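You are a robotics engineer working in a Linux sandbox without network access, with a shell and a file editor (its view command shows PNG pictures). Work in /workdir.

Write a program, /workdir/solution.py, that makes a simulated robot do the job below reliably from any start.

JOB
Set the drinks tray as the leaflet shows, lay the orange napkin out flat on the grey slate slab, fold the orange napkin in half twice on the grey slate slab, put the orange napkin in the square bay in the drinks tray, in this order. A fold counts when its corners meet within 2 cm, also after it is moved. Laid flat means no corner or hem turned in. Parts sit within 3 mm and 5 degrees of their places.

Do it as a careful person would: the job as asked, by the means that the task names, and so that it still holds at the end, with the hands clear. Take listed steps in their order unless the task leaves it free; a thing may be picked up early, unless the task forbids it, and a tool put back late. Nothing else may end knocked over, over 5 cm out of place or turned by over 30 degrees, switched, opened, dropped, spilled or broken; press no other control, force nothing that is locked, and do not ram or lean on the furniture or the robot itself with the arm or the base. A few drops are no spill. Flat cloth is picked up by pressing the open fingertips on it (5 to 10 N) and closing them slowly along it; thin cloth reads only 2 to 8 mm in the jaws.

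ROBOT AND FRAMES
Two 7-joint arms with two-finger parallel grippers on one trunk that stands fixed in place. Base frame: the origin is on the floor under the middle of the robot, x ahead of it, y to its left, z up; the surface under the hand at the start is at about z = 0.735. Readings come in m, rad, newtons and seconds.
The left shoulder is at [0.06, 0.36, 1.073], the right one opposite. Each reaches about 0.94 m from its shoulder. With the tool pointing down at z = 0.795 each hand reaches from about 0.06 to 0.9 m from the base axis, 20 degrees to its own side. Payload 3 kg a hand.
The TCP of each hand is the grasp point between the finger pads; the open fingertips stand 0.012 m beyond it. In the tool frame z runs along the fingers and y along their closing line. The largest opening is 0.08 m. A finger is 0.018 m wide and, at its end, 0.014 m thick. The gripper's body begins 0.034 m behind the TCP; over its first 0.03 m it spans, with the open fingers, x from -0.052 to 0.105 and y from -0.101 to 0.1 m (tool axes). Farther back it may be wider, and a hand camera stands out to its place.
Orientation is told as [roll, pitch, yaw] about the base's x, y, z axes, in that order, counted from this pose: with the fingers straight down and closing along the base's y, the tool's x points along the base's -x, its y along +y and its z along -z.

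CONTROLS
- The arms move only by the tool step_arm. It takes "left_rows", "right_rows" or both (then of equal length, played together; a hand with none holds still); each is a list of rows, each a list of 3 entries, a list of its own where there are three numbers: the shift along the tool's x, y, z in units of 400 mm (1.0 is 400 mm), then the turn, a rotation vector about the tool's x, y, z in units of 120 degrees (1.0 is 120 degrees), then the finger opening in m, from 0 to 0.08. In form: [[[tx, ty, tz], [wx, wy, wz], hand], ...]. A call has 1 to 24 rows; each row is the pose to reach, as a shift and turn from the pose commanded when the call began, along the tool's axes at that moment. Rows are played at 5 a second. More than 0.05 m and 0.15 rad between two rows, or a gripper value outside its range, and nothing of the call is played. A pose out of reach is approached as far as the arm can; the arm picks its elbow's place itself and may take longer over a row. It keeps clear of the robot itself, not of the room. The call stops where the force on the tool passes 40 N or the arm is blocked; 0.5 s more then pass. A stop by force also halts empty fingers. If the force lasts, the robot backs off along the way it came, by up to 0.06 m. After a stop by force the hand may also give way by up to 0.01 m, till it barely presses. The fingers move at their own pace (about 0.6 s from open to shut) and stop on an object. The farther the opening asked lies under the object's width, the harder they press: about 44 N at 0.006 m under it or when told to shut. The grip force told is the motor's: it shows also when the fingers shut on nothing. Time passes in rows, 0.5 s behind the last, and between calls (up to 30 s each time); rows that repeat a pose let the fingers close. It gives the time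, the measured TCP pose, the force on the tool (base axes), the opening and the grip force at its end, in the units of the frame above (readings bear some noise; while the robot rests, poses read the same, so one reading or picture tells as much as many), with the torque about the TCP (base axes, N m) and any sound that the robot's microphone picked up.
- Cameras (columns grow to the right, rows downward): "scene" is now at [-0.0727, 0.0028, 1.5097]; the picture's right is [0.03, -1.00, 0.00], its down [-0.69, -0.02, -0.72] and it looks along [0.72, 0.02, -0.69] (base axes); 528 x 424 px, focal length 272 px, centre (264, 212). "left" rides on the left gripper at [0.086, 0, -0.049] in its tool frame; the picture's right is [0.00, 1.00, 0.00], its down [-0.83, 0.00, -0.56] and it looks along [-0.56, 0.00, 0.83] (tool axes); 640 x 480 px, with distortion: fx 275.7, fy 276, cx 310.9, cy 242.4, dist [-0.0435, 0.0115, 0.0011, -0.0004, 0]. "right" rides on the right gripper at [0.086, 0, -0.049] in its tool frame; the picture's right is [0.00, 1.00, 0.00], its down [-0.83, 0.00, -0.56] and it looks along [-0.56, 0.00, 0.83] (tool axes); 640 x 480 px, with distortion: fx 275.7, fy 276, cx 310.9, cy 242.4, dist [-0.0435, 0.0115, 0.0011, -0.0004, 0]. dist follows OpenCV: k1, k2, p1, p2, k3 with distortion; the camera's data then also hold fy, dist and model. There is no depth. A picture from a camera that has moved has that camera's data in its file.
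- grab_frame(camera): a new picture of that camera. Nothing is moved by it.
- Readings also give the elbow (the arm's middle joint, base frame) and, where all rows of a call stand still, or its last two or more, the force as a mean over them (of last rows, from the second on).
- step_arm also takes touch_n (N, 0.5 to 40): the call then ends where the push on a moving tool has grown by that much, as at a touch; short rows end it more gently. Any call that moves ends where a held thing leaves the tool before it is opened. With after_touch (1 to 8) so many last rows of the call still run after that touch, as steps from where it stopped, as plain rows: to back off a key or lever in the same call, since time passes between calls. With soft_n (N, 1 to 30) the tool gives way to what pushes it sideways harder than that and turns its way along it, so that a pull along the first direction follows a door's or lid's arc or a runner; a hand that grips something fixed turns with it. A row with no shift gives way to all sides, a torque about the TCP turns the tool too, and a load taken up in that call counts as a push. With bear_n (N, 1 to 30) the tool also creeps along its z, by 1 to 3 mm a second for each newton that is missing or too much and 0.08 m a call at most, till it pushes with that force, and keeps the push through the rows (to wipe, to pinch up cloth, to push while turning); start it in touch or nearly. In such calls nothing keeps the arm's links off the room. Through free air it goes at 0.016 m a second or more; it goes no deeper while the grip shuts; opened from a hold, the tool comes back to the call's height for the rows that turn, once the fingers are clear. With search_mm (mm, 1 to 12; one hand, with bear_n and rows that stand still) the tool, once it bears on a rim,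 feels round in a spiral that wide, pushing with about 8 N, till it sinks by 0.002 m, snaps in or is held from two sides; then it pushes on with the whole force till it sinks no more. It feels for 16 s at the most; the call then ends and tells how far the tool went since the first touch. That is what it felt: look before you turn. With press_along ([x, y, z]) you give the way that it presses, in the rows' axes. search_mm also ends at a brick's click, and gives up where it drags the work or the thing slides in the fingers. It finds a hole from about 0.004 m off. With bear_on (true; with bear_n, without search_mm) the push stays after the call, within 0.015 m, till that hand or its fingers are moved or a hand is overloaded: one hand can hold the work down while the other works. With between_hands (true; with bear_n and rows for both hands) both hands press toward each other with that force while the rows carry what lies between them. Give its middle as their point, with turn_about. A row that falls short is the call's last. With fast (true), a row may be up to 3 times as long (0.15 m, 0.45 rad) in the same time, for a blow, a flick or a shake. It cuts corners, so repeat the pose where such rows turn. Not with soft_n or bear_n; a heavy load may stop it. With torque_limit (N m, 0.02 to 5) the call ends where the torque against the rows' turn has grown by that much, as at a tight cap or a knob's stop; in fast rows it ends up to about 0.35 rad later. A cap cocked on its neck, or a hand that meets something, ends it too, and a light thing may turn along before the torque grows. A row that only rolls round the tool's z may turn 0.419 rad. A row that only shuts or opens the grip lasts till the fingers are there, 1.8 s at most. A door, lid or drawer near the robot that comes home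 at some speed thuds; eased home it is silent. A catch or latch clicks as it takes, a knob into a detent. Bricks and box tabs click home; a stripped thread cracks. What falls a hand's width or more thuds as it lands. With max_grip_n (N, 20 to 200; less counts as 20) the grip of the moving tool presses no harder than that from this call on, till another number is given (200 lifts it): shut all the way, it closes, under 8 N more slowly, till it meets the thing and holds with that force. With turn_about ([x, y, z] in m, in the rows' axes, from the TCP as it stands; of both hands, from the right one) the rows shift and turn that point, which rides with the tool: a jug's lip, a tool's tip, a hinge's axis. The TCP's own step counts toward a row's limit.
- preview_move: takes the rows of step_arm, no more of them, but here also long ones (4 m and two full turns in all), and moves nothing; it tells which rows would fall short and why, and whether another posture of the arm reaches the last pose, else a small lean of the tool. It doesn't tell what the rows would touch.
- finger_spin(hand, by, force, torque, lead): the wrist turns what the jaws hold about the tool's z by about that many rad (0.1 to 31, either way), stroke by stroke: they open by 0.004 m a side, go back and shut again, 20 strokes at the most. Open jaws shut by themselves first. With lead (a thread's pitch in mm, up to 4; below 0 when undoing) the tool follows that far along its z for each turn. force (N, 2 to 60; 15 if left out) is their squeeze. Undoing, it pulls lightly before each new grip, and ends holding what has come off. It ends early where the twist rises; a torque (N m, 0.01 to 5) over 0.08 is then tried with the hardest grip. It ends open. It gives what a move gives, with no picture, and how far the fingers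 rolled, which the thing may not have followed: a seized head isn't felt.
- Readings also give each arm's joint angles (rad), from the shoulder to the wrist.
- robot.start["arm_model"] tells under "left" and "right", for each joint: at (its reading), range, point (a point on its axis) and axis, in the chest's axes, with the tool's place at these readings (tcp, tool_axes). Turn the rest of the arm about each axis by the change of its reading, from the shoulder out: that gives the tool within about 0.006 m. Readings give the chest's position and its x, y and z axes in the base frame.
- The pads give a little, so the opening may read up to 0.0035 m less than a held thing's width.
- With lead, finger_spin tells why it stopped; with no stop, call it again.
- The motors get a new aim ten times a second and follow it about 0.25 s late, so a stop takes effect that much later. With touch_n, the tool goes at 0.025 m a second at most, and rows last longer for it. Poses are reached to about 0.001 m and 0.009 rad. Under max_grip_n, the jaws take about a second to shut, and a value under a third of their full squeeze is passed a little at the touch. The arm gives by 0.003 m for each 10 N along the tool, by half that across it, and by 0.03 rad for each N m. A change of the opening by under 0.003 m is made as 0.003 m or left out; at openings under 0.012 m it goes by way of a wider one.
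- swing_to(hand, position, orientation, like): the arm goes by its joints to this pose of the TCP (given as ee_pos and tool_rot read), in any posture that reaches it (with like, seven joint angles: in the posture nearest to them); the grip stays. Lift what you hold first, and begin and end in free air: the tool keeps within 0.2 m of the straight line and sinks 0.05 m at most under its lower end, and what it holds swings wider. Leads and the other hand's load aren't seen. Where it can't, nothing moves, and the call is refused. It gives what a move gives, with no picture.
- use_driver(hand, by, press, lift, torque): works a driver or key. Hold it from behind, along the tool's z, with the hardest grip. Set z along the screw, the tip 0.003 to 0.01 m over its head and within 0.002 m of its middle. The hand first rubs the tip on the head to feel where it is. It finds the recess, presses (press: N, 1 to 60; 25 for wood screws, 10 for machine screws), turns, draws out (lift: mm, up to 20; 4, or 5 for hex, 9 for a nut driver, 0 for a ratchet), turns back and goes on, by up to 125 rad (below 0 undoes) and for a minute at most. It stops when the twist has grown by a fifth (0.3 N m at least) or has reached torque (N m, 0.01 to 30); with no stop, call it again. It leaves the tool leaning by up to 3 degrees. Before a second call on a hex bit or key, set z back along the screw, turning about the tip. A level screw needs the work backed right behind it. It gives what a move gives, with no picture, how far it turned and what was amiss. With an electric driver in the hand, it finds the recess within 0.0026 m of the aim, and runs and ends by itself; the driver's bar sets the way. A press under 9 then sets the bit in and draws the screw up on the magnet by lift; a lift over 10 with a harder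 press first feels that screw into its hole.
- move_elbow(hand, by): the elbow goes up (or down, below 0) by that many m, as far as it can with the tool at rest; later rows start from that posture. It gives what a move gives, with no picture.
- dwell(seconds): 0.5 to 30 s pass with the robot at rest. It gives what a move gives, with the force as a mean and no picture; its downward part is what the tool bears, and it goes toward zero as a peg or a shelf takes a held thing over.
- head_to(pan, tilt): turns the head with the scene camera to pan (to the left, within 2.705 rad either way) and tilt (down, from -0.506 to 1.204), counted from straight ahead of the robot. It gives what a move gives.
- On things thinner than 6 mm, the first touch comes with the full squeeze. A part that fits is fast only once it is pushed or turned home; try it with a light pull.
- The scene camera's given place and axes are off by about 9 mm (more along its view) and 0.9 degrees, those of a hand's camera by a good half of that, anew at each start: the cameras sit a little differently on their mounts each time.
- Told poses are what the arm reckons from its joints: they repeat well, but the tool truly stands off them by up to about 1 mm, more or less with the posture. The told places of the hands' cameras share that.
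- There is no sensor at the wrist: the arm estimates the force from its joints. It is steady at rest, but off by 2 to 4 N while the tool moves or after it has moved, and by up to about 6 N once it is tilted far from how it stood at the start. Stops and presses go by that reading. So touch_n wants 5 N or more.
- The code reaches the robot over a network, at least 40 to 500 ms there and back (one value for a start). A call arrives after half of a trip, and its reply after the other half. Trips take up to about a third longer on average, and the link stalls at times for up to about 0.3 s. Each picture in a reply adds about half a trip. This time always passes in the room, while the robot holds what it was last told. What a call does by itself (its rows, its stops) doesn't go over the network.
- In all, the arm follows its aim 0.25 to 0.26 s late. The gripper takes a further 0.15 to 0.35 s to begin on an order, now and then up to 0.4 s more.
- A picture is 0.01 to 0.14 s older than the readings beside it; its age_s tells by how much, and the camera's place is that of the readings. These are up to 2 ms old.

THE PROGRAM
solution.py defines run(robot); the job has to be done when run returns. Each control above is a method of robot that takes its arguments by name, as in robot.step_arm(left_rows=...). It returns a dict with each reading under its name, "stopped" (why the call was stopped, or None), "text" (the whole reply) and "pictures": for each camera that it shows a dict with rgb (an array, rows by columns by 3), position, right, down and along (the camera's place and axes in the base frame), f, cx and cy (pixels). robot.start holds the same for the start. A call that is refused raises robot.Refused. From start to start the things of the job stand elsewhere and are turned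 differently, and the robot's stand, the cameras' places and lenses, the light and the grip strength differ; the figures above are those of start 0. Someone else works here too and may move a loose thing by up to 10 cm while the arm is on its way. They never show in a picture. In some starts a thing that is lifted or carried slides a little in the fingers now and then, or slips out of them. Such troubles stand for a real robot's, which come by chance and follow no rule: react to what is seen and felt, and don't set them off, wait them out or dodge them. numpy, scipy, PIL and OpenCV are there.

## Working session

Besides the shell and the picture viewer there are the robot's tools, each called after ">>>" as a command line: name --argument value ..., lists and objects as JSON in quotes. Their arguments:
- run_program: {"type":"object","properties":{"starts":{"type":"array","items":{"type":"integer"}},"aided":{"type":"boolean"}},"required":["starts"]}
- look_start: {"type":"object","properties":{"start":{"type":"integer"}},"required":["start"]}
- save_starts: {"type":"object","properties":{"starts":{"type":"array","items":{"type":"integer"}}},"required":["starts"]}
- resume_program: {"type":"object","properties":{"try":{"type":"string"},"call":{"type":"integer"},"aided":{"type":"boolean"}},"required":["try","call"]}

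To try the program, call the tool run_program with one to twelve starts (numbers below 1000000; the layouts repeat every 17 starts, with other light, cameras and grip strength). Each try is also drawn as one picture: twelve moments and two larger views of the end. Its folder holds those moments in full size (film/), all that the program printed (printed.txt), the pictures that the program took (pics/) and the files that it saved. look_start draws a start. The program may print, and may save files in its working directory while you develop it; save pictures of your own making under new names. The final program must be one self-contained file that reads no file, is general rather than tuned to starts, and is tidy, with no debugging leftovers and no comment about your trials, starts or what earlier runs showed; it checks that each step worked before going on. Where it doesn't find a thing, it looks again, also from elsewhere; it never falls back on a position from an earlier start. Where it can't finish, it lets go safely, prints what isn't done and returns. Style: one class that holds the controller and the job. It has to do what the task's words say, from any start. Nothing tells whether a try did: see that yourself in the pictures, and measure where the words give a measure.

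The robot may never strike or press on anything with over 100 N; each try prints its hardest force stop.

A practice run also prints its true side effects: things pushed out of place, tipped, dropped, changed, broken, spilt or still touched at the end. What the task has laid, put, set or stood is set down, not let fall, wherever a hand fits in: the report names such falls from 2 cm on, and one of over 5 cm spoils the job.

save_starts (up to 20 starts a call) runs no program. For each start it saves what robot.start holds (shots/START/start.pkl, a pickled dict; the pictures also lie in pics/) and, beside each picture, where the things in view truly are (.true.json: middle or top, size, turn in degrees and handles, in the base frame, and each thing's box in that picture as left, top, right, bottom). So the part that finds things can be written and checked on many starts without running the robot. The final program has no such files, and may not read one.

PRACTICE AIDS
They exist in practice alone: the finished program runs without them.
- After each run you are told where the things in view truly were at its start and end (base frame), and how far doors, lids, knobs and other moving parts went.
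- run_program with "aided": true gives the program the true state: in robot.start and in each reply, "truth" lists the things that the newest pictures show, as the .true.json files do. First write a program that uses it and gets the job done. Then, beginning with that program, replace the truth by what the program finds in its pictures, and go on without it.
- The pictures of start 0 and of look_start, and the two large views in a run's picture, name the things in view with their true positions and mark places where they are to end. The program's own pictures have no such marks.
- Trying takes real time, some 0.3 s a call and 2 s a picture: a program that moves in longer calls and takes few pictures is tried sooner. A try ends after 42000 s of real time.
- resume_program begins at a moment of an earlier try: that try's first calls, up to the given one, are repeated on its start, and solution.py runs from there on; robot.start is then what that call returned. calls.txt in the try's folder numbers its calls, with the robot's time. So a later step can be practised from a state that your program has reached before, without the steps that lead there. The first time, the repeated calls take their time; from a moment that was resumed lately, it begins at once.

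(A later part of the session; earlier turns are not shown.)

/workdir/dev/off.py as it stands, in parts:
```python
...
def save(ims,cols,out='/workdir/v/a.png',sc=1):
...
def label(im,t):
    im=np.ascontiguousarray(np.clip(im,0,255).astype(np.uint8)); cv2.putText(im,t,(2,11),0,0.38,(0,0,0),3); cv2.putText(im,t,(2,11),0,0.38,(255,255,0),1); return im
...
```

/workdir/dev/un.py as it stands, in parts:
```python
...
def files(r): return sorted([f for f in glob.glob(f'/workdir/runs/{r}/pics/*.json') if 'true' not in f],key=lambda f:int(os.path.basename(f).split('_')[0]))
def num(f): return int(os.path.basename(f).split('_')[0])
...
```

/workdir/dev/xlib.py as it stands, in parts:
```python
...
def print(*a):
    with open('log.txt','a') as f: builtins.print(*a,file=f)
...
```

```bash
cd /workdir
cat runs/063_start20[58]/printed.txt | head; cat dev/t_un.py; cat dev/p9_fold.py
```

```text
# contact sheet of the top views of unaided runs
exec(open('/workdir/dev/off.py').read())
import json
from PIL import Image
def views(r):
    j=job(); out=[]
    for f in sorted(glob.glob(f'{r}/pics/*.json'),key=lambda f:int(os.path.basename(f).split('_')[0])):
        if 'true' in f: continue
        d=json.load(open(f))
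        if 'left' in f and abs(d['position'][2]-TABLE-0.33)<0.004 and d['along'][2]<-0.97:
            d['rgb']=np.array(Image.open(f[:-5]+'.png').convert('RGB')); out.append((os.path.basename(f).split('_')[0],j.view_of('scene',d)))
    return j,out
if __name__=='__main__':
    ims=[]; N=int(os.environ.get('N',14))
    for a in sys.argv[1:]:
        r=glob.glob(f'/workdir/runs/{a}')[0]; j,vs=views(r); row=[]
        for n,v in vs:
            y=v.origin[1]; g=j.grid((0.49,y-0.18),(0.89,y+0.18),0.0036)
            row.append(label(j.plan_view(v,at(g,TABLE+0.002))[0][::-1,::-1],r[-3:]+':'+n))
        row=row[-N:] if os.environ.get('LAST','1')=='1' else row[1:]
        while len(row)%N: row.append(row[0]*0)
        ims+=row
    save(ims,N)

    # ------------------------------------------- folding and stowing the napkin

    @staticmethod
    def tip_pose(hand, spot, height, tilt, apart=0.0, turn=0.0):
        """The pose with the fingertips here, the jaws closing fore and aft, and the fingers tilted to point ahead."""
        axes = rotation(turn * UP) @ rotation([0.0, -tilt, 0.0]) @ attitude(ABREAST[hand], -apart)
        return at(spot, TABLE + height) - FINGER[0][0] * axes[:, 2], axes

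    def folding_pose(self, hand, spot, height, apart, turn=0.0):
        """The pose as upright and as near to this height as the reach and the room allow, and its tilt."""
        tilts = np.arange(0.0, 0.9, 0.02)
        positions, axes = map(np.array, zip(*(self.tip_pose(hand, spot, height + 0.015 * tilt, tilt, apart, turn) for tilt in tilts)))
        positions[:, 2] = np.maximum(positions[:, 2], TABLE + 0.006 - (axes[:, 2] @ HAND_CORNERS.T).min(axis=1))
        room = self.clearance(hand, positions, axes, 0.02, self.obstacles())
        best = np.argmax(5 * np.minimum(room, 0.005) + np.minimum(self.spare_reach(hand, positions, axes), 0.003))
        return self.within_reach(hand, positions[best], axes[best]), tilts[best]

    def slide_out(self, napkin, lane, overhang):
        """Draw the near hem out over the table's edge; gives its two corners."""
        self.draw_hem(napkin, NEAR, np.array([self.edge - overhang, lane]))
        depths, napkin = length(napkin.sides[[0, 2]]), self.survey_napkin()
        ends = napkin.outline[napkin.outline[:, 0] < self.edge + 0.045, 1]
        hems = napkin.points[[1, 2], 0] - depths
        self.note((hems, self.edge))
        if len(ends) < 4 or np.abs(hems - self.edge + overhang).max() > 0.012:
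            raise Mishap("the napkin's hem does not lie along the table's edge")
        hems = (hems + self.edge - overhang) / 2
        return {"right": np.array([hems[0], ends.min() + 0.002]), "left": np.array([hems[1], ends.max() - 0.003])}

    def scoop(self, lanes, strokes, apart):
        """Raise a finger of each hand under the overhanging hem and close on it, which takes all layers.

        Then each hand in turn strokes the hem out to its corner while the other one holds it.
        """
        crowded = np.ptp(list(lanes.values())) < 0.15

        def pose(hand, back, height, aside, opening=0.08):
            lean = apart[hand] + 10 * crowded * max(-aside, 0.0)
            ahead, up = (-back, height) + opening / 2 * heading(SCOOP_TILT) + FINGER[0][1] * lean * across(heading(SCOOP_TILT))
            return self.tip_pose(hand, (self.edge + ahead, lanes[hand] + SIDE[hand] * aside), up, SCOOP_TILT, lean)

        def close(hand, asides, openings):
            path = [(*pose(hand, 0.002, 0.005, aside, w), max(w - 0.004, min(openings))) for aside, w in np.broadcast(asides, openings)]
            self.play({hand: path}, max_grip_n=20)
            if not min(openings):
                self.play({hand: path[-1:]})
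                self.pinching.add(hand)
                self.check_pinches()

        self.make_room_for(next(iter(lanes)))
        for hand in lanes:
            position, axes = pose(hand, 0.05, 0.13, 0.05)
            upright = position + 0.06 * UP, attitude(ABREAST[hand])
            if not self.swing_arm(hand, *upright, EDGE_POSTURES[hand][0]):
                self.travel(hand, *upright)
                self.swing_arm(hand, *upright, EDGE_POSTURES[hand][0])
            self.swing_arm(hand, position, axes, EDGE_POSTURES[hand][1])
            self.through(hand, [pose(hand, 0.045, height, 0.05) for height in (0.06, -0.027)], 0.08, 0.025)
        for hand in reversed(lanes):
            for stops, step in ((((0.045, -0.027),), 0.02), (((0.002, -0.027), (0.002, -0.027), (0.002, 0.004)), 0.006)):
                self.through(hand, [pose(hand, *stop, -strokes[hand]) for stop in stops], step=step)
                self.check_arrival(hand, pose(hand, *stops[-1], -strokes[hand])[0])
            close(hand, -strokes[hand], np.linspace(0.08, 0.008 if self.pinching else 0.0, 20))
        for hand in [hand for hand in lanes if strokes[hand]]:
            if hand in self.pinching:
                close(hand, -strokes[hand], [0.008])
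            close(hand, np.arange(-strokes[hand], 0.001, 0.005), [0.008])
            close(hand, 0.0, [0.004, 0.0])
        self.rel('shut')
        if max(self.width(hand) for hand in lanes) > CROSSWISE:
            raise Mishap("the hem stands crosswise in the jaws")

    def take_hem(self, napkin, lane, insets, strokes, apart):
        """Get the near hem into the hands, each so far in from the corner named for it; gives the corners and the hands' lanes."""
        depth = length(napkin.sides[0])
        for overhang in OVERHANGS:
            try:
                corners = self.slide_out(napkin, lane, overhang)
                lanes = {hand: corners[side][1] - SIDE[side] * inset for hand, (side, inset) in insets.items()}
                self.scoop(lanes, strokes, apart)
                return corners, lanes
            except Mishap as mishap:
                self.note(mishap)
                self.release(insets)
                self.draw_hem(self.survey_napkin(), FAR, np.array([self.slab[0, 0] + 0.015 + depth, lane]))
                napkin = self.survey_napkin()
                if abs(length(napkin.sides[[0, 2]]) - depth).max() > 0.012:
                    break
        raise Mishap("the hands do not get hold of the napkin's hem")

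    def far_corner(self, hand, point):
        """The corner near this point where the far hem of the lying half meets its side."""
        napkin = self.see_napkin(self.look(hand), TABLE + 0.004)
        ahead, out = ((napkin.outline - point) * (1, SIDE[hand])).T if napkin else np.zeros((2, 0))
        side = out[(np.abs(ahead + 0.04) < 0.018) & (np.abs(out) < 0.045)]
        end = ahead[(np.abs(out - np.median(side) + 0.035) < 0.025) & (np.abs(ahead) < 0.045)] if len(side) else []
        if len(end) < 5:
            raise Mishap("the napkin has not followed the hands")
        return point + (np.median(end), SIDE[hand] * np.median(side))

    def folding_lane(self, width):
        """Where the middle of a napkin this wide has to lie for the right hand to fold it most upright."""
        lanes = np.arange(self.slab[0, 1] + 0.02 + width / 2, self.slab[1, 1] - 0.012 - width / 2, 0.007)
        return min(lanes, key=lambda lane: 0.1 * abs(lane - self.stage[1]) + sum(
            self.folding_pose("right", (self.slab[0, 0] + ahead, lane - width / 2 + 0.013), 0.009, 0.24)[1] for ahead in (0.115, 0.125, 0.145)))

    def fold(self, napkin, width, strokes, apart, allowance, thickest=CROSSWISE):
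        """Take the near corners over to the far ones."""
        lane = self.folding_lane(width)
        corners, lanes = self.take_hem(napkin, lane, {hand: (hand, INSET) for hand in HANDS}, strokes, apart)
        if max(self.width(hand) for hand in HANDS) > thickest:
            self.release(HANDS)
            raise Mishap("the hem is doubled over in the jaws")
        spare = {hand: self.edge - corners[hand][0] + 0.006 for hand in HANDS}

        def go(spots, stops, step, turn=0.0):
            routes = {hand: [self.folding_pose(hand, spot + ahead * heading(turn), height, apart[hand], turn)[0] for ahead, height in stops]
                      for hand, spot in spots.items()}
            self.together(routes, step)

        far, shift = self.slab[0, 0] + 0.008 + NAPKIN / 2, lane - width / 2 - corners["right"][1]
        spots = {hand: np.array([far - NAPKIN + spare[hand], lanes[hand] + shift]) for hand in HANDS}
        go(spots, ((0.055, 0.025), (0.0, 0.025), (0.04, 0.074), (0.111, 0.103)), 0.012)
        self.check_pinches()
        goals = {hand: self.far_corner(hand, np.array([far, corners[hand][1] + shift])) for hand in HANDS}
        self.rel('apex', [])
        line = unit(goals["left"] - goals["right"])
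        spots = {hand: goals[hand] - SIDE[hand] * INSET * line + spare[hand] * across(line) + allowance[hand] for hand in HANDS}
        go(spots, ((-0.05, 0.063), (-0.02, 0.03), (0.0, 0.009)), 0.008, bearing(-across(line)))
        self.rel('down')
        self.play({hand: [(*self.pose(hand), 0.02)] * 3 for hand in HANDS})
        self.pinching.clear()
        go(spots, ((0.01, 0.01), (0.02, 0.01), (0.03, 0.01), (0.02, 0.06)), 0.008, bearing(-across(line)))
        layers = 2 * NAPKIN / width
        stops = (-0.045, 0.016), (-0.022, 0.014), *[(-0.005, 0.002 + LAYER * layers)] * 2, (0.0, 0.04)
        self.stroke("left", (goals["left"] + goals["right"]) / 2, HEMS[FAR], stops, 0.07)
        for hand in HANDS[:1] if width < NAPKIN else HANDS:
            self.wipe_corner("left", goals[hand], 0.6 * SIDE[hand], layers)
        return self.check_folded(self.survey_napkin(), width, (2,) if width < NAPKIN else (1, 2))

    def check_folded(self, napkin, width, corners=()):
        """A layer that sticks out or is turned in shows in the outline's size or shape."""
        excess = length(napkin.sides[:3]) - (NAPKIN / 2, width, NAPKIN / 2)
        frame = napkin.points.astype(np.float32)
        bulge = max(abs(cv2.pointPolygonTest(frame, point.tolist(), True)) for point in napkin.outline)
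        self.note((excess, round(bulge, 4), [round(self.stagger(napkin, k), 4) for k in corners]))
        if excess.max() > 0.017 or excess.min() < -0.02 or bulge > 0.016 or any(self.stagger(napkin, k) > 0.0195 for k in corners):
            raise Mishap("the napkin's corners do not meet")
        return napkin

    def turn_napkin(self, napkin, turn, goal):
        """Press on the folded napkin's middle, turn it, and slide it to lie square at the goal."""
        place = np.array([goal[0], self.stage[1]])
        for _ in range(4):
            middle, askew = napkin.points.mean(axis=0), bearing(across(napkin.sides[3] - napkin.sides[1]) + napkin.sides[0] - napkin.sides[2])
            if not turn and abs(askew) < 0.15 and length(middle - goal) < 0.02:
                return napkin
            self.drag(middle, place, askew + np.pi / 2 * (length(napkin.sides[0]) > 0.2), turn - askew, 0.08)
            napkin, place, turn = self.survey_napkin(), goal, 0.0
        raise Mishap("the napkin does not follow the fingers")

    def find_bay(self, hand):
        """The middle of the bay, for which the tray is looked for anew if it has been moved."""
        if not self.tray_stays(self.look_down(hand, self.on_tray(BAY_MIDDLE)), 0.7):
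            self.find_tray(hand)
        return self.on_tray(BAY_MIDDLE)

    def stow(self, napkin):
        """Take the folded napkin by its four hems, near the corners, and lay it in the bay."""
        hand = "left" if self.on_tray(BAY_MIDDLE)[1] > self.tray[1] else "right"
        bay, turn = self.find_bay(hand), wrap(self.tray[2] + np.pi / 2, np.pi)
        lane = min(self.stage[1], self.shoulder[hand][1] + 0.655)
        napkin = self.turn_napkin(napkin, np.pi, np.array([self.slab[0, 0] + 0.09, lane]))
        corners, lanes = self.take_hem(napkin, lane, {hand: ("right", 0.045)}, {hand: 0.0}, {hand: 0.0})
        lane = lanes[hand]
        middle = bay + (lane - (corners["left"][1] + corners["right"][1]) / 2) * across(heading(turn))

        def over_bay(ahead, height, tilt=SCOOP_TILT):
            return self.within_reach(hand, *self.tip_pose(hand, middle + ahead * heading(turn), height, tilt, 0.0, turn))

        for route, step in (([self.tip_pose(hand, (self.edge + 0.06, lane), 0.14, SCOOP_TILT)], 0.012),
                            ([self.tip_pose(hand, (self.edge + 0.07, middle[1]), 0.15, SCOOP_TILT), over_bay(0.05, 0.155), over_bay(0.075, 0.14)], 0.02),
                            ([over_bay(0.04, 0.112), over_bay(-0.005, 0.075), over_bay(-0.046, 0.027, 0.5)], 0.01)):
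            self.through(hand, route, step=step)
            self.rel('stow', ['scene', hand])
            self.check_pinches()
            self.check_arrival(hand, route[-1][0])
        self.fingers(hand, [0.02] * 3)
        self.pinching.clear()
        self.through(hand, [over_bay(-0.086, 0.067, 0.5)], step=0.008)
        napkin = self.check_stowed(hand, self.find_bay(hand))
        self.wipe_corner(hand, napkin.points[0], bearing(napkin.points[0] - napkin.points[2]), 4)
        self.check_stowed(hand, self.on_tray(BAY_MIDDLE))

    def check_stowed(self, hand, bay):
        napkin = self.see_round(hand, bay)
        if not napkin or not self.in_bay(napkin.outline, -0.004).all():
            raise Mishap("the napkin does not lie within the bay")
        return self.check_folded(napkin, NAPKIN / 2)

    # ------------------------------------------------------------------ the job

    def serve_napkin(self):
        """Spread, fold and stow the napkin, beginning anew if a step spoils it."""
        self.find_slab()
        limits = itertools.cycle((DOUBLED, DOUBLED, CROSSWISE))
        while self.state["time_s"] < PATIENCE:
            try:
                folded, self.steps_done = self.steps_done > 1, 1
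                napkin = self.spread_napkin(folded)
                self.steps_done = 2
                napkin = self.fold(napkin, **FIRST_FOLD, thickest=next(limits))
                napkin = self.turn_napkin(napkin, np.pi / 2, np.array([self.slab[0, 0] + 0.15, self.folding_lane(NAPKIN / 2)]))
                napkin = self.fold(napkin, **SECOND_FOLD)
                self.steps_done = 3
                self.stow(napkin)
                return
            except Mishap as mishap:
                self.note(mishap)
                self.put_down()
        raise Unfinished("the napkin does not stay folded")

    def free_hands(self):
        """Lower what the hands hold till it touches, let go of it and bring them clear."""
        if self.pinching:
            self.put_down()
        for hand in HANDS:
            if self.held[hand]:
                part = self.carried(hand)
                for spot in self.halfway_spots(part, 0.04)[:1]:
                    self.bring(hand, self.pose(hand)[0] + spot - part.foot + 0.04 * UP, self.pose(hand)[1])
                self.move(hand, at(self.pose(hand)[0], TABLE), step=0.005, touch_n=6)
                self.let_go(hand, self.carried(hand))
        for hand in sorted(HANDS, key=lambda hand: -self.pose(hand)[0][0]):
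            self.park(hand)

    def run(self):
        try:
            self.set_tray()
            self.serve_napkin()
        except (Unfinished, self.robot.Refused) as trouble:
            print(f"Not done: {', '.join(STEPS[self.steps_done:])} ({trouble})")
        finally:
            with contextlib.suppress(self.robot.Refused):
                self.free_hands()
```

```bash
cd /workdir; N=24 python3 dev/t_un.py 063_start205
```

```text
(no output)
```

```bash
cd /workdir; python3 - <<'EOF'
exec(open('/workdir/dev/un.py').read())
F=files('063_start205'); print(len(F), [ (num(f),f[-10:-5].strip('_0123456789')[0]) for f in F[-32:]])
ims=[label(cv2.resize(np.array(Image.open(f[:-5]+'.png').convert('RGB')),(400,300),interpolation=cv2.INTER_AREA),os.path.basename(f)[:-5]) for f in F[-20:]]
save(ims,5)
EOF
```

```text
127 [(313, 'r'), (315, 'r'), (319, 'l'), (321, 'l'), (335, 'r'), (337, 'r'), (349, 'l'), (352, 'l'), (360, 's'), (366, 'l'), (374, 'l'), (381, 'l'), (389, 'l'), (397, 'l'), (405, 'l'), (410, 'l'), (417, 'l'), (441, 'l'), (442, 'r'), (461, 'l'), (469, 'l'), (477, 'l'), (484, 'l'), (503, 'l'), (504, 'r'), (520, 'l'), (522, 'l'), (532, 'l'), (539, 'l'), (558, 'l'), (560, 'l'), (562, 'l')]
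```

View /workdir/v/a.png

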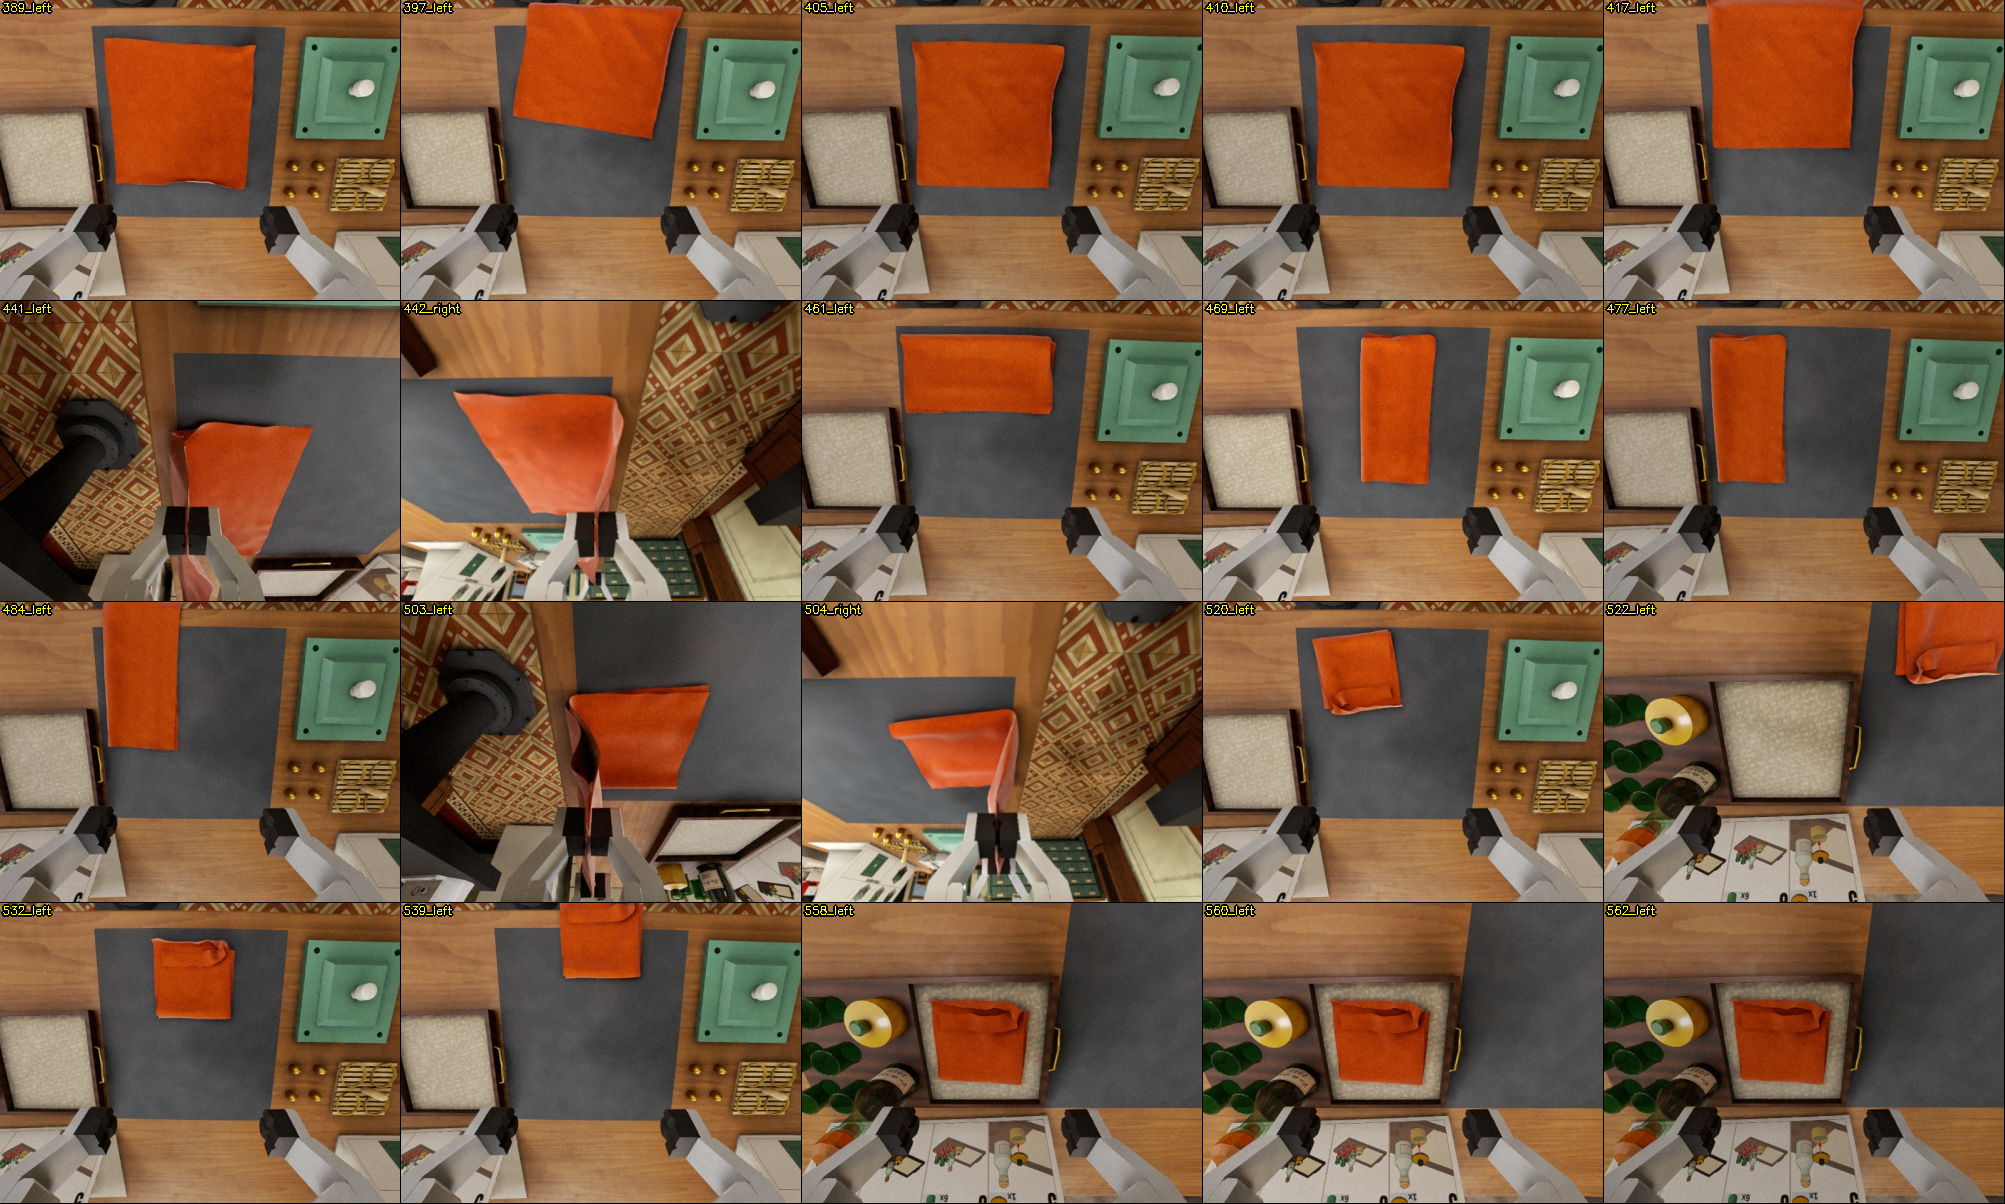

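```bash
cd /workdir; cat dev/p7_clothvision.py; cat dev/p8_cloth.py | sed -n 1,260p
```

```text
    # -------------------------------------------------------- seeing the napkin

    def see_slab(self, view):
        """The slab's low and high corner: the grey patch, with the napkin on it, left of the tray."""
        places = self.grid((0.45, self.tray[1]), (1.0, self.tray[1] + 0.7), 0.002)
        colours, seen = self.plan_view(view, at(places, TABLE))
        red, yellow, light = self.tones(view, colours)
        grey = seen & (red > -0.25) & (red + yellow < 0.08) & (light < -0.2)
        grey = places[self.largest(ndimage.binary_opening(grey, np.ones((5, 5))))]
        low, high = np.sort(grey, axis=0)[[40, -40]] if len(grey) > 5000 else np.zeros((2, 2))
        if np.any(high - low < NAPKIN + 0.02):
            return None
        border = self.grid(low + (-0.012, 0.03), (low[0] + 0.012, high[1] - 0.03), 0.0005)
        slope = ndimage.gaussian_filter(self.plan_view(view, at(border, TABLE))[0], (1.5, 4, 0), order=(1, 0, 0))
        low[0] = np.median(border[length(slope).argmax(axis=0), 0, 0])
        return np.array([low, (min(high[0], low[0] + SLAB_DEPTH), high[1])])

    def find_slab(self):
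        """Find the slab, the lanes on it that the tray leaves free, and what to keep clear of beside it."""
        for aside in (0.37, 0.3, 0.44):
            self.slab = self.see_slab(self.view_from_above(np.array([0.69, self.tray[1] + aside])))
            if self.slab is not None:
                break
        else:
            raise Unfinished("the slab is not found")
        tray_end = self.on_tray(TRAY_HALF * np.array([(1, 1), (1, -1), (-1, 1), (-1, -1)]))[:, 1].max()
        self.lanes = np.array([max(tray_end + 0.02, self.slab[0, 1]), self.slab[1, 1]])
        self.stage = np.array([self.slab[:, 0].mean(), self.lanes.mean()])
        beside = self.grid((self.slab[0, 0], self.slab[1, 1] + 0.028), self.slab[1] + (0.05, 0.2), 0.015).reshape(-1, 2)
        self.heap = np.concatenate([at(beside, TABLE + 0.01), at(beside, TABLE + 0.03), at(beside + (0, 0.07), TABLE + 0.05)])

    @property
    def edge(self):
        """How far ahead the table begins."""
        return self.slab[0, 0] - TABLE_MARGIN

    @staticmethod
    def largest(mask):
        labels, count = ndimage.label(mask)
        return labels == 1 + np.bincount(labels.ravel(), minlength=2)[1:].argmax()

    def in_bay(self, points, margin=0.0):
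        return np.all(np.abs(self.in_tray(points) - BAY_MIDDLE) < BAY_HALF - margin, axis=-1)

    def see_napkin(self, view, height=TABLE + 0.002, area=None):
        """The napkin's outline, anticlockwise in steps of 2 mm."""
        low, high = self.slab + [[0.003 - TABLE_MARGIN, -0.14], [0.06, 0.1]] if area is None else area
        places = self.grid(low, high, 0.001)
        colours, seen = self.plan_view(view, at(places, height))
        red, yellow, light = self.tones(view, colours)
        plain = np.all((places > self.slab[0] + 0.005) & (places < self.slab[1] - 0.005), axis=-1)
        plain &= np.any(np.abs(self.in_tray(places)) > TRAY_HALF + [0.03, 0.015], axis=-1)
        shining = plain & (red > 0.08) & (light > -0.1)
        plain |= self.in_bay(places, 0.005)
        orange = shining | np.where(plain, red > 0.25, ((red > 0.56) | (red > yellow + 0.24)) & (light > -0.55))
        mask = ndimage.binary_fill_holes(self.largest(ndimage.binary_opening(orange & seen, np.ones((3, 3)))))
        if mask.sum() < 3000:
            return None
        contour = max(cv2.findContours(mask.T.astype(np.uint8), cv2.RETR_EXTERNAL, cv2.CHAIN_APPROX_NONE)[0], key=len)[::-1, 0]
        contour = low + 0.001 * ndimage.gaussian_filter1d(contour.astype(float), 1.5, axis=0, mode="wrap")
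        run = np.append(0.0, np.cumsum(length(np.diff(contour, axis=0))))
        outline = np.column_stack([np.interp(np.arange(0, run[-1], 0.002), run, values) for values in contour.T])
        napkin = SimpleNamespace(outline=outline, share=1e-6 * mask.sum() / NAPKIN ** 2, centre=places[mask].mean(axis=0),
                                 corners=self.outline_corners(outline), points=self.quadrilateral(outline))
        napkin.sides = np.roll(napkin.points, -1, axis=0) - napkin.points
        napkin.whole = np.array([self.is_whole(outline, self.corner_near(napkin, point)) for point in napkin.points])
        return napkin

    @staticmethod
    def straight_run(points):
        """Direction and length of the straight stretch with which a piece of outline begins."""
        for count in range(8, len(points)):
            way = unit(points[count] - points[2])
            if np.abs((points[2:count] - points[2]) @ across(way)).max() > 0.0015 + 0.00004 * count:
                break
        return unit(points[min(count - 1, 20)] - points[2]), 0.002 * (count - 1)

    def corner_at(self, outline, index):
        """A point of the outline with the two edges that leave it."""
        around = np.roll(outline, -index, axis=0)
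        ways, runs = zip(self.straight_run(around), self.straight_run(np.roll(around[::-1], 1, axis=0)))
        return SimpleNamespace(index=index, point=around[0], ways=np.array(ways), runs=np.array(runs))

    def outline_corners(self, outline):
        """The outline's sharp points."""
        turn = wrap(bearing(np.roll(outline, -10, axis=0) - outline) - bearing(outline - np.roll(outline, 10, axis=0)))
        corners = []
        for index in np.flatnonzero((turn == ndimage.maximum_filter1d(turn, 15, mode="wrap")) & (turn > 0.7)):
            piece = outline.take(index + np.arange(-10, 11), axis=0, mode="wrap")
            corners.append(self.corner_at(outline, index + np.argmax(piece[5:-5] @ across(piece[0] - piece[-1])) - 5))
        return corners

    def corner_near(self, napkin, point, reach=0.015):
        return min((c for c in napkin.corners if length(c.point - point) < reach), key=lambda c: length(c.point - point), default=None)

    @staticmethod
    def quadrilateral(outline):
        """The four points of an outline that enclose the most, anticlockwise from the near right one."""
        diagonals = heading(np.radians(cv2.minAreaRect(outline.astype(np.float32))[2] + np.arange(45, 360, 90)))
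        points = outline[np.argmax(outline @ diagonals.T, axis=0)]
        for k in list(range(4)) * 2:
            points[k] = outline[np.argmax(outline @ across(points[k - 1] - points[k - 3]))]
        return np.roll(points, -points.sum(axis=1).argmin(), axis=0)

    @staticmethod
    def is_whole(outline, corner):
        """Whether two straight hems run right up to this point and meet there squarely."""
        if corner is None:
            return False
        around = np.roll(outline, -corner.index, axis=0)
        starts, ways = around[[9, -9]], unit(around[[24, -24]] - around[[9, -9]])
        return abs(ways[0] @ ways[1]) < 0.26 and np.abs(np.sum((corner.point - starts) * across(ways), axis=1)).max() < 0.008

    @staticmethod
    def stagger(napkin, k):
        """How far apart the outermost tips of the layers lie at a corner of the folded napkin."""
        near = napkin.outline[length(napkin.outline - napkin.points[k]) < 0.05]
        ways = unit([napkin.sides[k - 1] - napkin.sides[k - 3], napkin.sides[k - 2] - napkin.sides[k]])
        return length(np.subtract(*near[np.argmax(near @ (ways + 0.35 * ways[::-1]).T, axis=0)]))

    def hanging_share(self):
        """How much of the napkin's face the head sees hanging between the hands."""
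        view, (x, right, top), left = self.look("scene"), self.pose("right")[0], self.pose("left")[0][1]
        places = np.insert(self.grid((right - 0.05, top - 0.3), (left + 0.05, top), 0.004), 0, x, axis=-1)
        return self.largest(self.tones(view, self.plan_view(view, places)[0])[0] > 0.56).sum() * (0.004 / NAPKIN) ** 2

    @staticmethod
    def depth_in(napkin, point):
        return cv2.pointPolygonTest(napkin.outline.astype(np.float32), point.tolist(), True)
    # ------------------------------------------------------ handling the napkin

    def reaching(self, hand, position, yaw):
        """The pose at this place that leans away from the shoulder no more than the reach calls for."""
        about = np.cross(unit(at(position - self.shoulder[hand], 0.0)), UP)
        axes = rotation(np.arange(0, 1.1, 0.01)[:, None] * about) @ attitude(yaw)
        return position, axes[np.argmax(np.minimum(self.spare_reach(hand, position, axes), 0.008))]

    def ground(self, spot):
        return TRAY_FLOOR if self.in_bay(spot) else TABLE

    def on_cloth(self, spot):
        return at(spot, self.ground(spot) + ON_CLOTH)

    def footing(self, hand, spot, yaws, opening=0.044, height=0.0):
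        """Tool axes that set both fingertips on this spot with room round the hand, or None."""
        yaws = [yaw for yaw in yaws if abs(wrap(yaw - self.easy_yaw(hand, at(spot, TABLE)))) < 2.7]
        if not yaws or (not height and spot[0] < self.edge + 0.005):
            return None
        axes = Rotation.from_euler("yz", list(itertools.product(LEANS, yaws))).as_matrix() @ FINGERS_DOWN
        positions = np.tile(self.on_cloth(spot) + height * UP, (len(axes), 1))
        fits = np.minimum(self.spare_reach(hand, positions + 0.02 * UP, axes), self.clearance(hand, positions, axes, opening, self.obstacles())) > 0.007
        return axes[fits.argmax()] if fits.any() else None

    def either_way(self, hand, spot, yaw):
        easy = self.easy_yaw(hand, at(spot, TABLE))
        return sorted((yaw, yaw + np.pi), key=lambda angle: abs(wrap(angle - easy)))

    def check_arrival(self, hand, position):
        if length(self.pose(hand)[0] - position) > 0.012:
            raise Mishap(f"the {hand} hand did not get to its place")

    @staticmethod
    def check_room(hand, axes):
        if axes is None:
            raise Mishap(f"the {hand} hand has no room at the napkin")

    def hover(self, hand, spot, axes, opening=0.044, height=0.08):
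        self.check_room(hand, axes)
        self.travel(hand, at(spot, TABLE + height), axes, opening)
        self.check_arrival(hand, at(spot, TABLE + height))

    def touch_down(self, hand, spot, axes):
        self.move(hand, self.on_cloth(spot) + 0.016 * UP, axes, step=0.012)
        self.move(hand, self.on_cloth(spot) - 0.0135 * UP, axes, step=0.005, touch_n=6)
        self.check_arrival(hand, self.on_cloth(spot))

    def pinch(self, hand, spot, axes):
        """Press the open fingertips on the cloth and close them slowly along it."""
        self.check_room(hand, axes)
        self.touch_down(hand, spot, axes)
        for _ in range(3):
            openings = [min(self.width(hand), 0.08), *np.arange(min(self.width(hand), 0.08), 0.004, -0.005), 0.0, 0.0]
            if not self.fingers(hand, openings, bear_n=7, press_along=(-UP @ axes).tolist(), max_grip_n=20):
                break
        self.fingers(hand, [0.0])
        self.pinching.add(hand)
        self.check_pinches()

    def check_pinches(self):
        for hand in self.pinching:
            if self.width(hand) < THINNEST:
                raise Mishap(f"the napkin is not in the {hand} hand")

    def carry(self, routes, step=0.02):
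        """Take the napkin through stops of (spot, height over the table, yaw), as many for each hand, easing in and out."""
        stops = {hand: np.array([(*self.pose(hand)[0], self.yaw_of(hand))] + [(*spot, TABLE + height, yaw) for spot, height, yaw in route])
                 for hand, route in routes.items()}
        run = np.append(0.0, np.cumsum(np.max([length(np.diff(stop, axis=0) * (1, 1, 1, 0.2)) for stop in stops.values()], axis=0)))
        count = np.arange(1, int(run[-1] / step) + 5)
        speeds = np.minimum(np.minimum(count, count[::-1]), 4)
        rows = {hand: np.column_stack([np.interp(run[-1] * np.cumsum(speeds) / speeds.sum(), run, values) for values in stop.T])
                for hand, stop in stops.items()}
        self.together({hand: [self.reaching(hand, row[:3], row[3]) for row in rows[hand]] for hand in rows})
        self.check_pinches()
        for hand, stop in stops.items():
            self.check_arrival(hand, stop[-1, :3])

    def lay(self, ends, way, drop, run_up, step=0.02):
        """Bring the hanging napkin in on a gentle slope, so that its lower end trails, and lay it down up to the given stops."""
        routes = {hand: [(spot - (drop + run_up) * way, drop + 0.03, yaw), (spot - (drop - 0.025) * way, drop - 0.025, yaw), (spot, height, yaw)]
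                  for hand, (spot, height, yaw) in ends.items()}
        self.carry({hand: route[:1] for hand, route in routes.items()})
        self.carry({hand: route[1:] for hand, route in routes.items()}, step)

    def yaw_of(self, hand):
        return self.lean_and_twist(hand, *self.pose(hand))[1]

    def release(self, hands):
        self.play({hand: [(self.pose(hand)[0] + lift * UP, self.pose(hand)[1], 0.04) for lift in (0, 0, 0, 0, 0.01, 0.025, 0.04, 0.06)]
                   for hand in hands})
        self.pinching -= set(hands)

    def put_down(self):
        """Lower whatever the hands still have of the napkin over the slab, and let go of it."""
        self.pinching = {hand for hand in self.pinching if self.width(hand) >= THINNEST}
        if "left" in self.pinching and self.pose("left")[0][2] > TABLE + 0.16:
            self.pinching.discard("right")
        for hand in [hand for hand in HANDS if hand not in self.pinching]:
            self.release([hand])
            if hand == "right" or self.pinching:
                self.park(hand)
        if self.pinching:
            spots = {hand: np.maximum(self.pose(hand)[0][:2], (self.edge + 0.06, -np.inf)) for hand in self.pinching}
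            height = max(TABLE + 0.04, *(self.pose(hand)[0][2] for hand in spots))
            if len(spots) == 1 and height > TABLE + 0.06 and all(spot[1] > self.slab[0, 1] - 0.05 or spot[0] < self.edge + 0.11 for spot in spots.values()):
                spots = {hand: self.stage if hand == "left" else self.right_place() for hand in spots}
            stops = {hand: (at(self.pose(hand)[0], height), at(spot, height), at(spot, TABLE + 0.035)) for hand, spot in spots.items()}
            self.together({hand: [self.reaching(hand, stop, self.yaw_of(hand)) for stop in stops[hand]] for hand in stops}, step=0.02)
            self.release(spots)

    def drag(self, start, end, yaw, turn=0.0, opening=0.07):
        """Press the left fingertips on the napkin, and slide and turn it."""
        easy = self.easy_yaw("left", at(start, TABLE))
        yaw = easy - turn / 2 + wrap(yaw - easy + turn / 2, np.pi)
        shares = np.linspace(0, 1, 2 + int(abs(turn) / 0.8))
        spots = start + shares[:, None] * (end - start)
        for first in self.either_way("left", start, yaw) if abs(turn) < 0.8 else [yaw]:
            route = [self.footing("left", spot, [first + share * turn], opening) for spot, share in zip(spots, shares)]
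            if all(axes is not None for axes in route):
                break
        else:
            raise Mishap("the left hand has no room to slide the napkin")
        self.hover("left", start, route[0], opening)
        self.touch_down("left", start, route[0])
        self.through("left", list(zip(at(spots, self.pose("left")[0][2]), route)), step=0.008, bear_n=4, press_along=(-UP @ route[0]).tolist())
        self.move("left", self.pose("left")[0] + 0.05 * UP, step=0.015)

    def view_from_above(self, spot):
        self.make_room_for("left")
        axes = attitude(0.0, 0.39)
        self.travel("left", *self.within_reach("left", at(spot, TABLE + 0.33) - axes @ EYE, axes), 0.08)
        return self.look("left")

    def survey_napkin(self):
        for shift in ((-0.03, 0.0), (-0.06, -0.12), (-0.06, 0.1)):
            napkin = self.see_napkin(self.view_from_above(self.stage + shift))
            if napkin:
                return napkin
        raise Mishap("the napkin is not on the slab")

    def find_napkin(self):
        """The napkin on the slab, brought back there if it lies in the bay or before the tray."""
        with contextlib.suppress(Mishap):
            return self.survey_napkin()
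        front = np.array([self.edge + 0.08, self.tray[1]])
        for middle in (self.on_tray(BAY_MIDDLE), front + (0, 0.1), front - (0, 0.12)):
            hand = "left" if middle[1] > -0.05 else "right"
            napkin = self.see_round(hand, middle)
            grips = [(spot, self.footing(hand, spot, YAWS[::6], 0.06))
                     for spot in (napkin.centre, *(napkin.centre + napkin.points) / 2)] if napkin else []
            for spot, axes in [grip for grip in grips if grip[1] is not None][:1]:
                self.hover(hand, spot, axes, 0.06)
                self.pinch(hand, spot, axes)
                self.carry({hand: [(stop, 0.38, self.yaw_of(hand)) for stop in (spot, (front[0], spot[1]), self.right_place())]})
                self.put_down()
                return self.survey_napkin()
        raise Unfinished("the napkin is nowhere within reach")

    def look_down(self, hand, middle):
        self.make_room_for(hand)
        axes = attitude(0.0, 0.2)
        self.travel(hand, *self.within_reach(hand, at(middle - (0.06, 0.0), TABLE + 0.26) - axes @ EYE, axes), 0.08)
        return self.look(hand)

    def see_round(self, hand, middle):
        """What there is of the napkin round a place in the bay or beside the slab."""
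        area = np.maximum(middle - 0.15, (self.edge + 0.004, -np.inf)), middle + 0.15
        return self.see_napkin(self.look_down(hand, middle), self.on_cloth(middle)[2] - 0.008, area)

    def corner_below(self, hand, point, reach):
        """The napkin's corner at this point, as the hand hovering over it sees it now."""
        napkin = self.see_napkin(self.look(hand))
        if not napkin or length(napkin.outline - point).min() > reach:
            raise Mishap("the napkin no longer lies where it was seen")
        return self.corner_near(napkin, point, reach) or self.corner_at(napkin.outline, length(napkin.outline - point).argmin())

    # ----------------------------------------------------- spreading the napkin

    def right_place(self):
        """Where the right hand holds the napkin's near right corner."""
        return np.array([self.slab[0, 0] + 0.08, self.stage[1] - 0.125])

    def corner_grip(self, hand, point, side, inset=0.0):
        """Where and how to take a corner so that a hem, at best that towards the other hand, stands uncreased between the pads."""
        top = -SIDE[hand] * across(side)
        for (along, inward), turn in itertools.product(((top, side), (side, top)), (0.0, 0.3, -0.3)):
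            spot = point + INSET * along + inset * inward
            axes = self.footing(hand, spot, [bearing(along) + turn])
            if axes is not None:
                break
        return spot, axes

    def pinch_corner(self, hand, point, side, reach=0.03):
        for inset in (0.003, 0.006, 0.012):
            self.hover(hand, *self.corner_grip(hand, point, side))
            point = self.corner_below(hand, point, reach).point
            with contextlib.suppress(Mishap):
                return self.pinch(hand, *self.corner_grip(hand, point, side, inset))
            self.release([hand])
            self.check_pinches()
        raise Mishap(f"the {hand} hand does not get hold of the napkin's corner")

    def hem_grips(self, napkin, inset):
        """Grips some way along the edges that leave the corners, the best first."""
        grips = []
        for corner, k in itertools.product(napkin.corners, (0, 1)):
            run = np.clip(corner.runs[k] - 0.025, 0.025, 0.065)
            index = corner.index + (1 - 2 * k) * int(run / 0.002)
            before, point, after = napkin.outline.take([index - 6, index, index + 6], axis=0, mode="wrap")
            spot = point + inset * across(unit(after - before))
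            axes = self.footing("left", spot, self.either_way("left", spot, bearing(after - before)))
            merit = (min(corner.runs[k], 0.13) + min(corner.runs[1 - k], 0.05)) * (1 + self.is_whole(napkin.outline, corner))
            if axes is not None:
                grips.append((merit, spot, axes))
        return [grip[1:] for grip in sorted(grips, key=lambda grip: -grip[0])]

    def outermost(self, napkin, measure):
        """The corner that lies farthest out by this measure, be it a blunt one."""
        if not napkin:
            raise Mishap("the napkin is not where it was laid")
        reach = measure(napkin.outline)
        reach[[corner.index % len(reach) for corner in napkin.corners]] += 0.025
        return self.corner_at(napkin.outline, reach.argmax())

    def trail(self):
        """Let the napkin hang from the left hand and lay it down so that its lowest corner lies before the right hand."""
        goal = bend = self.right_place() - (0.035, 0.03)
        for _ in range(4):
            end = bend + (0.05, 0.27)
            self.make_room_for("left")
            self.carry({"left": [((self.pose("left")[0][:2] + self.stage) / 2, 0.3, self.yaw_of("left")), (bend + (0.02, 0.1), 0.39, 0.0),
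                                 (bend - (0, 0.25), 0.37, 0.0)]}, 0.035)
            self.carry({"left": [(bend, 0.24, 0.0), (end, 0.05, -0.4)]})
            self.travel("right", at(goal - (0, 0.03), TABLE + 0.19), attitude(ABREAST["right"]), 0.08)
            tip = self.outermost(self.see_napkin(self.look("right")), lambda points: length(points - end))
            if length(tip.point - end) < 0.22:
                self.release(["left"])
                self.make_room_for("left")
                self.pinch_corner("left", tip.point, tip.ways[1])
            elif tip.point[0] < self.edge + 0.012 or self.corner_grip("right", tip.point, tip.ways[0])[1] is None:
                bend = goal + np.clip(bend - tip.point, -0.03, (0.03, 0.0))
            else:
                return tip
        raise Mishap("no corner of the napkin came within the right hand's reach")

    def hang(self, spot, angle, most, yaws):
        """Lift the napkin with both hands, the right one over the spot, and part them till it is taut."""
        spots = {hand: self.pose(hand)[0][:2] for hand in HANDS}
        span = min(length(spots["left"] - spots["right"]), most)
        ends = {"left": spot + span * heading(angle), "right": spot}
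        self.carry({hand: [(spots[hand], 0.14, self.yaw_of(hand)), (ends[hand], 0.29, yaws[hand])] for hand in HANDS})
        self.move("left", at(spot + (most + 0.002) * heading(angle), TABLE + 0.29), step=0.004, touch_n=6)
        self.check_pinches()
        return length(self.pose("left")[0] - self.pose("right")[0]) - 0.004

    def leave_to_right_hand(self):
        """Let go with the left hand and look with it at the napkin, which the right one still holds."""
        self.release(["left"])
        axes = attitude(ABREAST["left"], 0.39)
```

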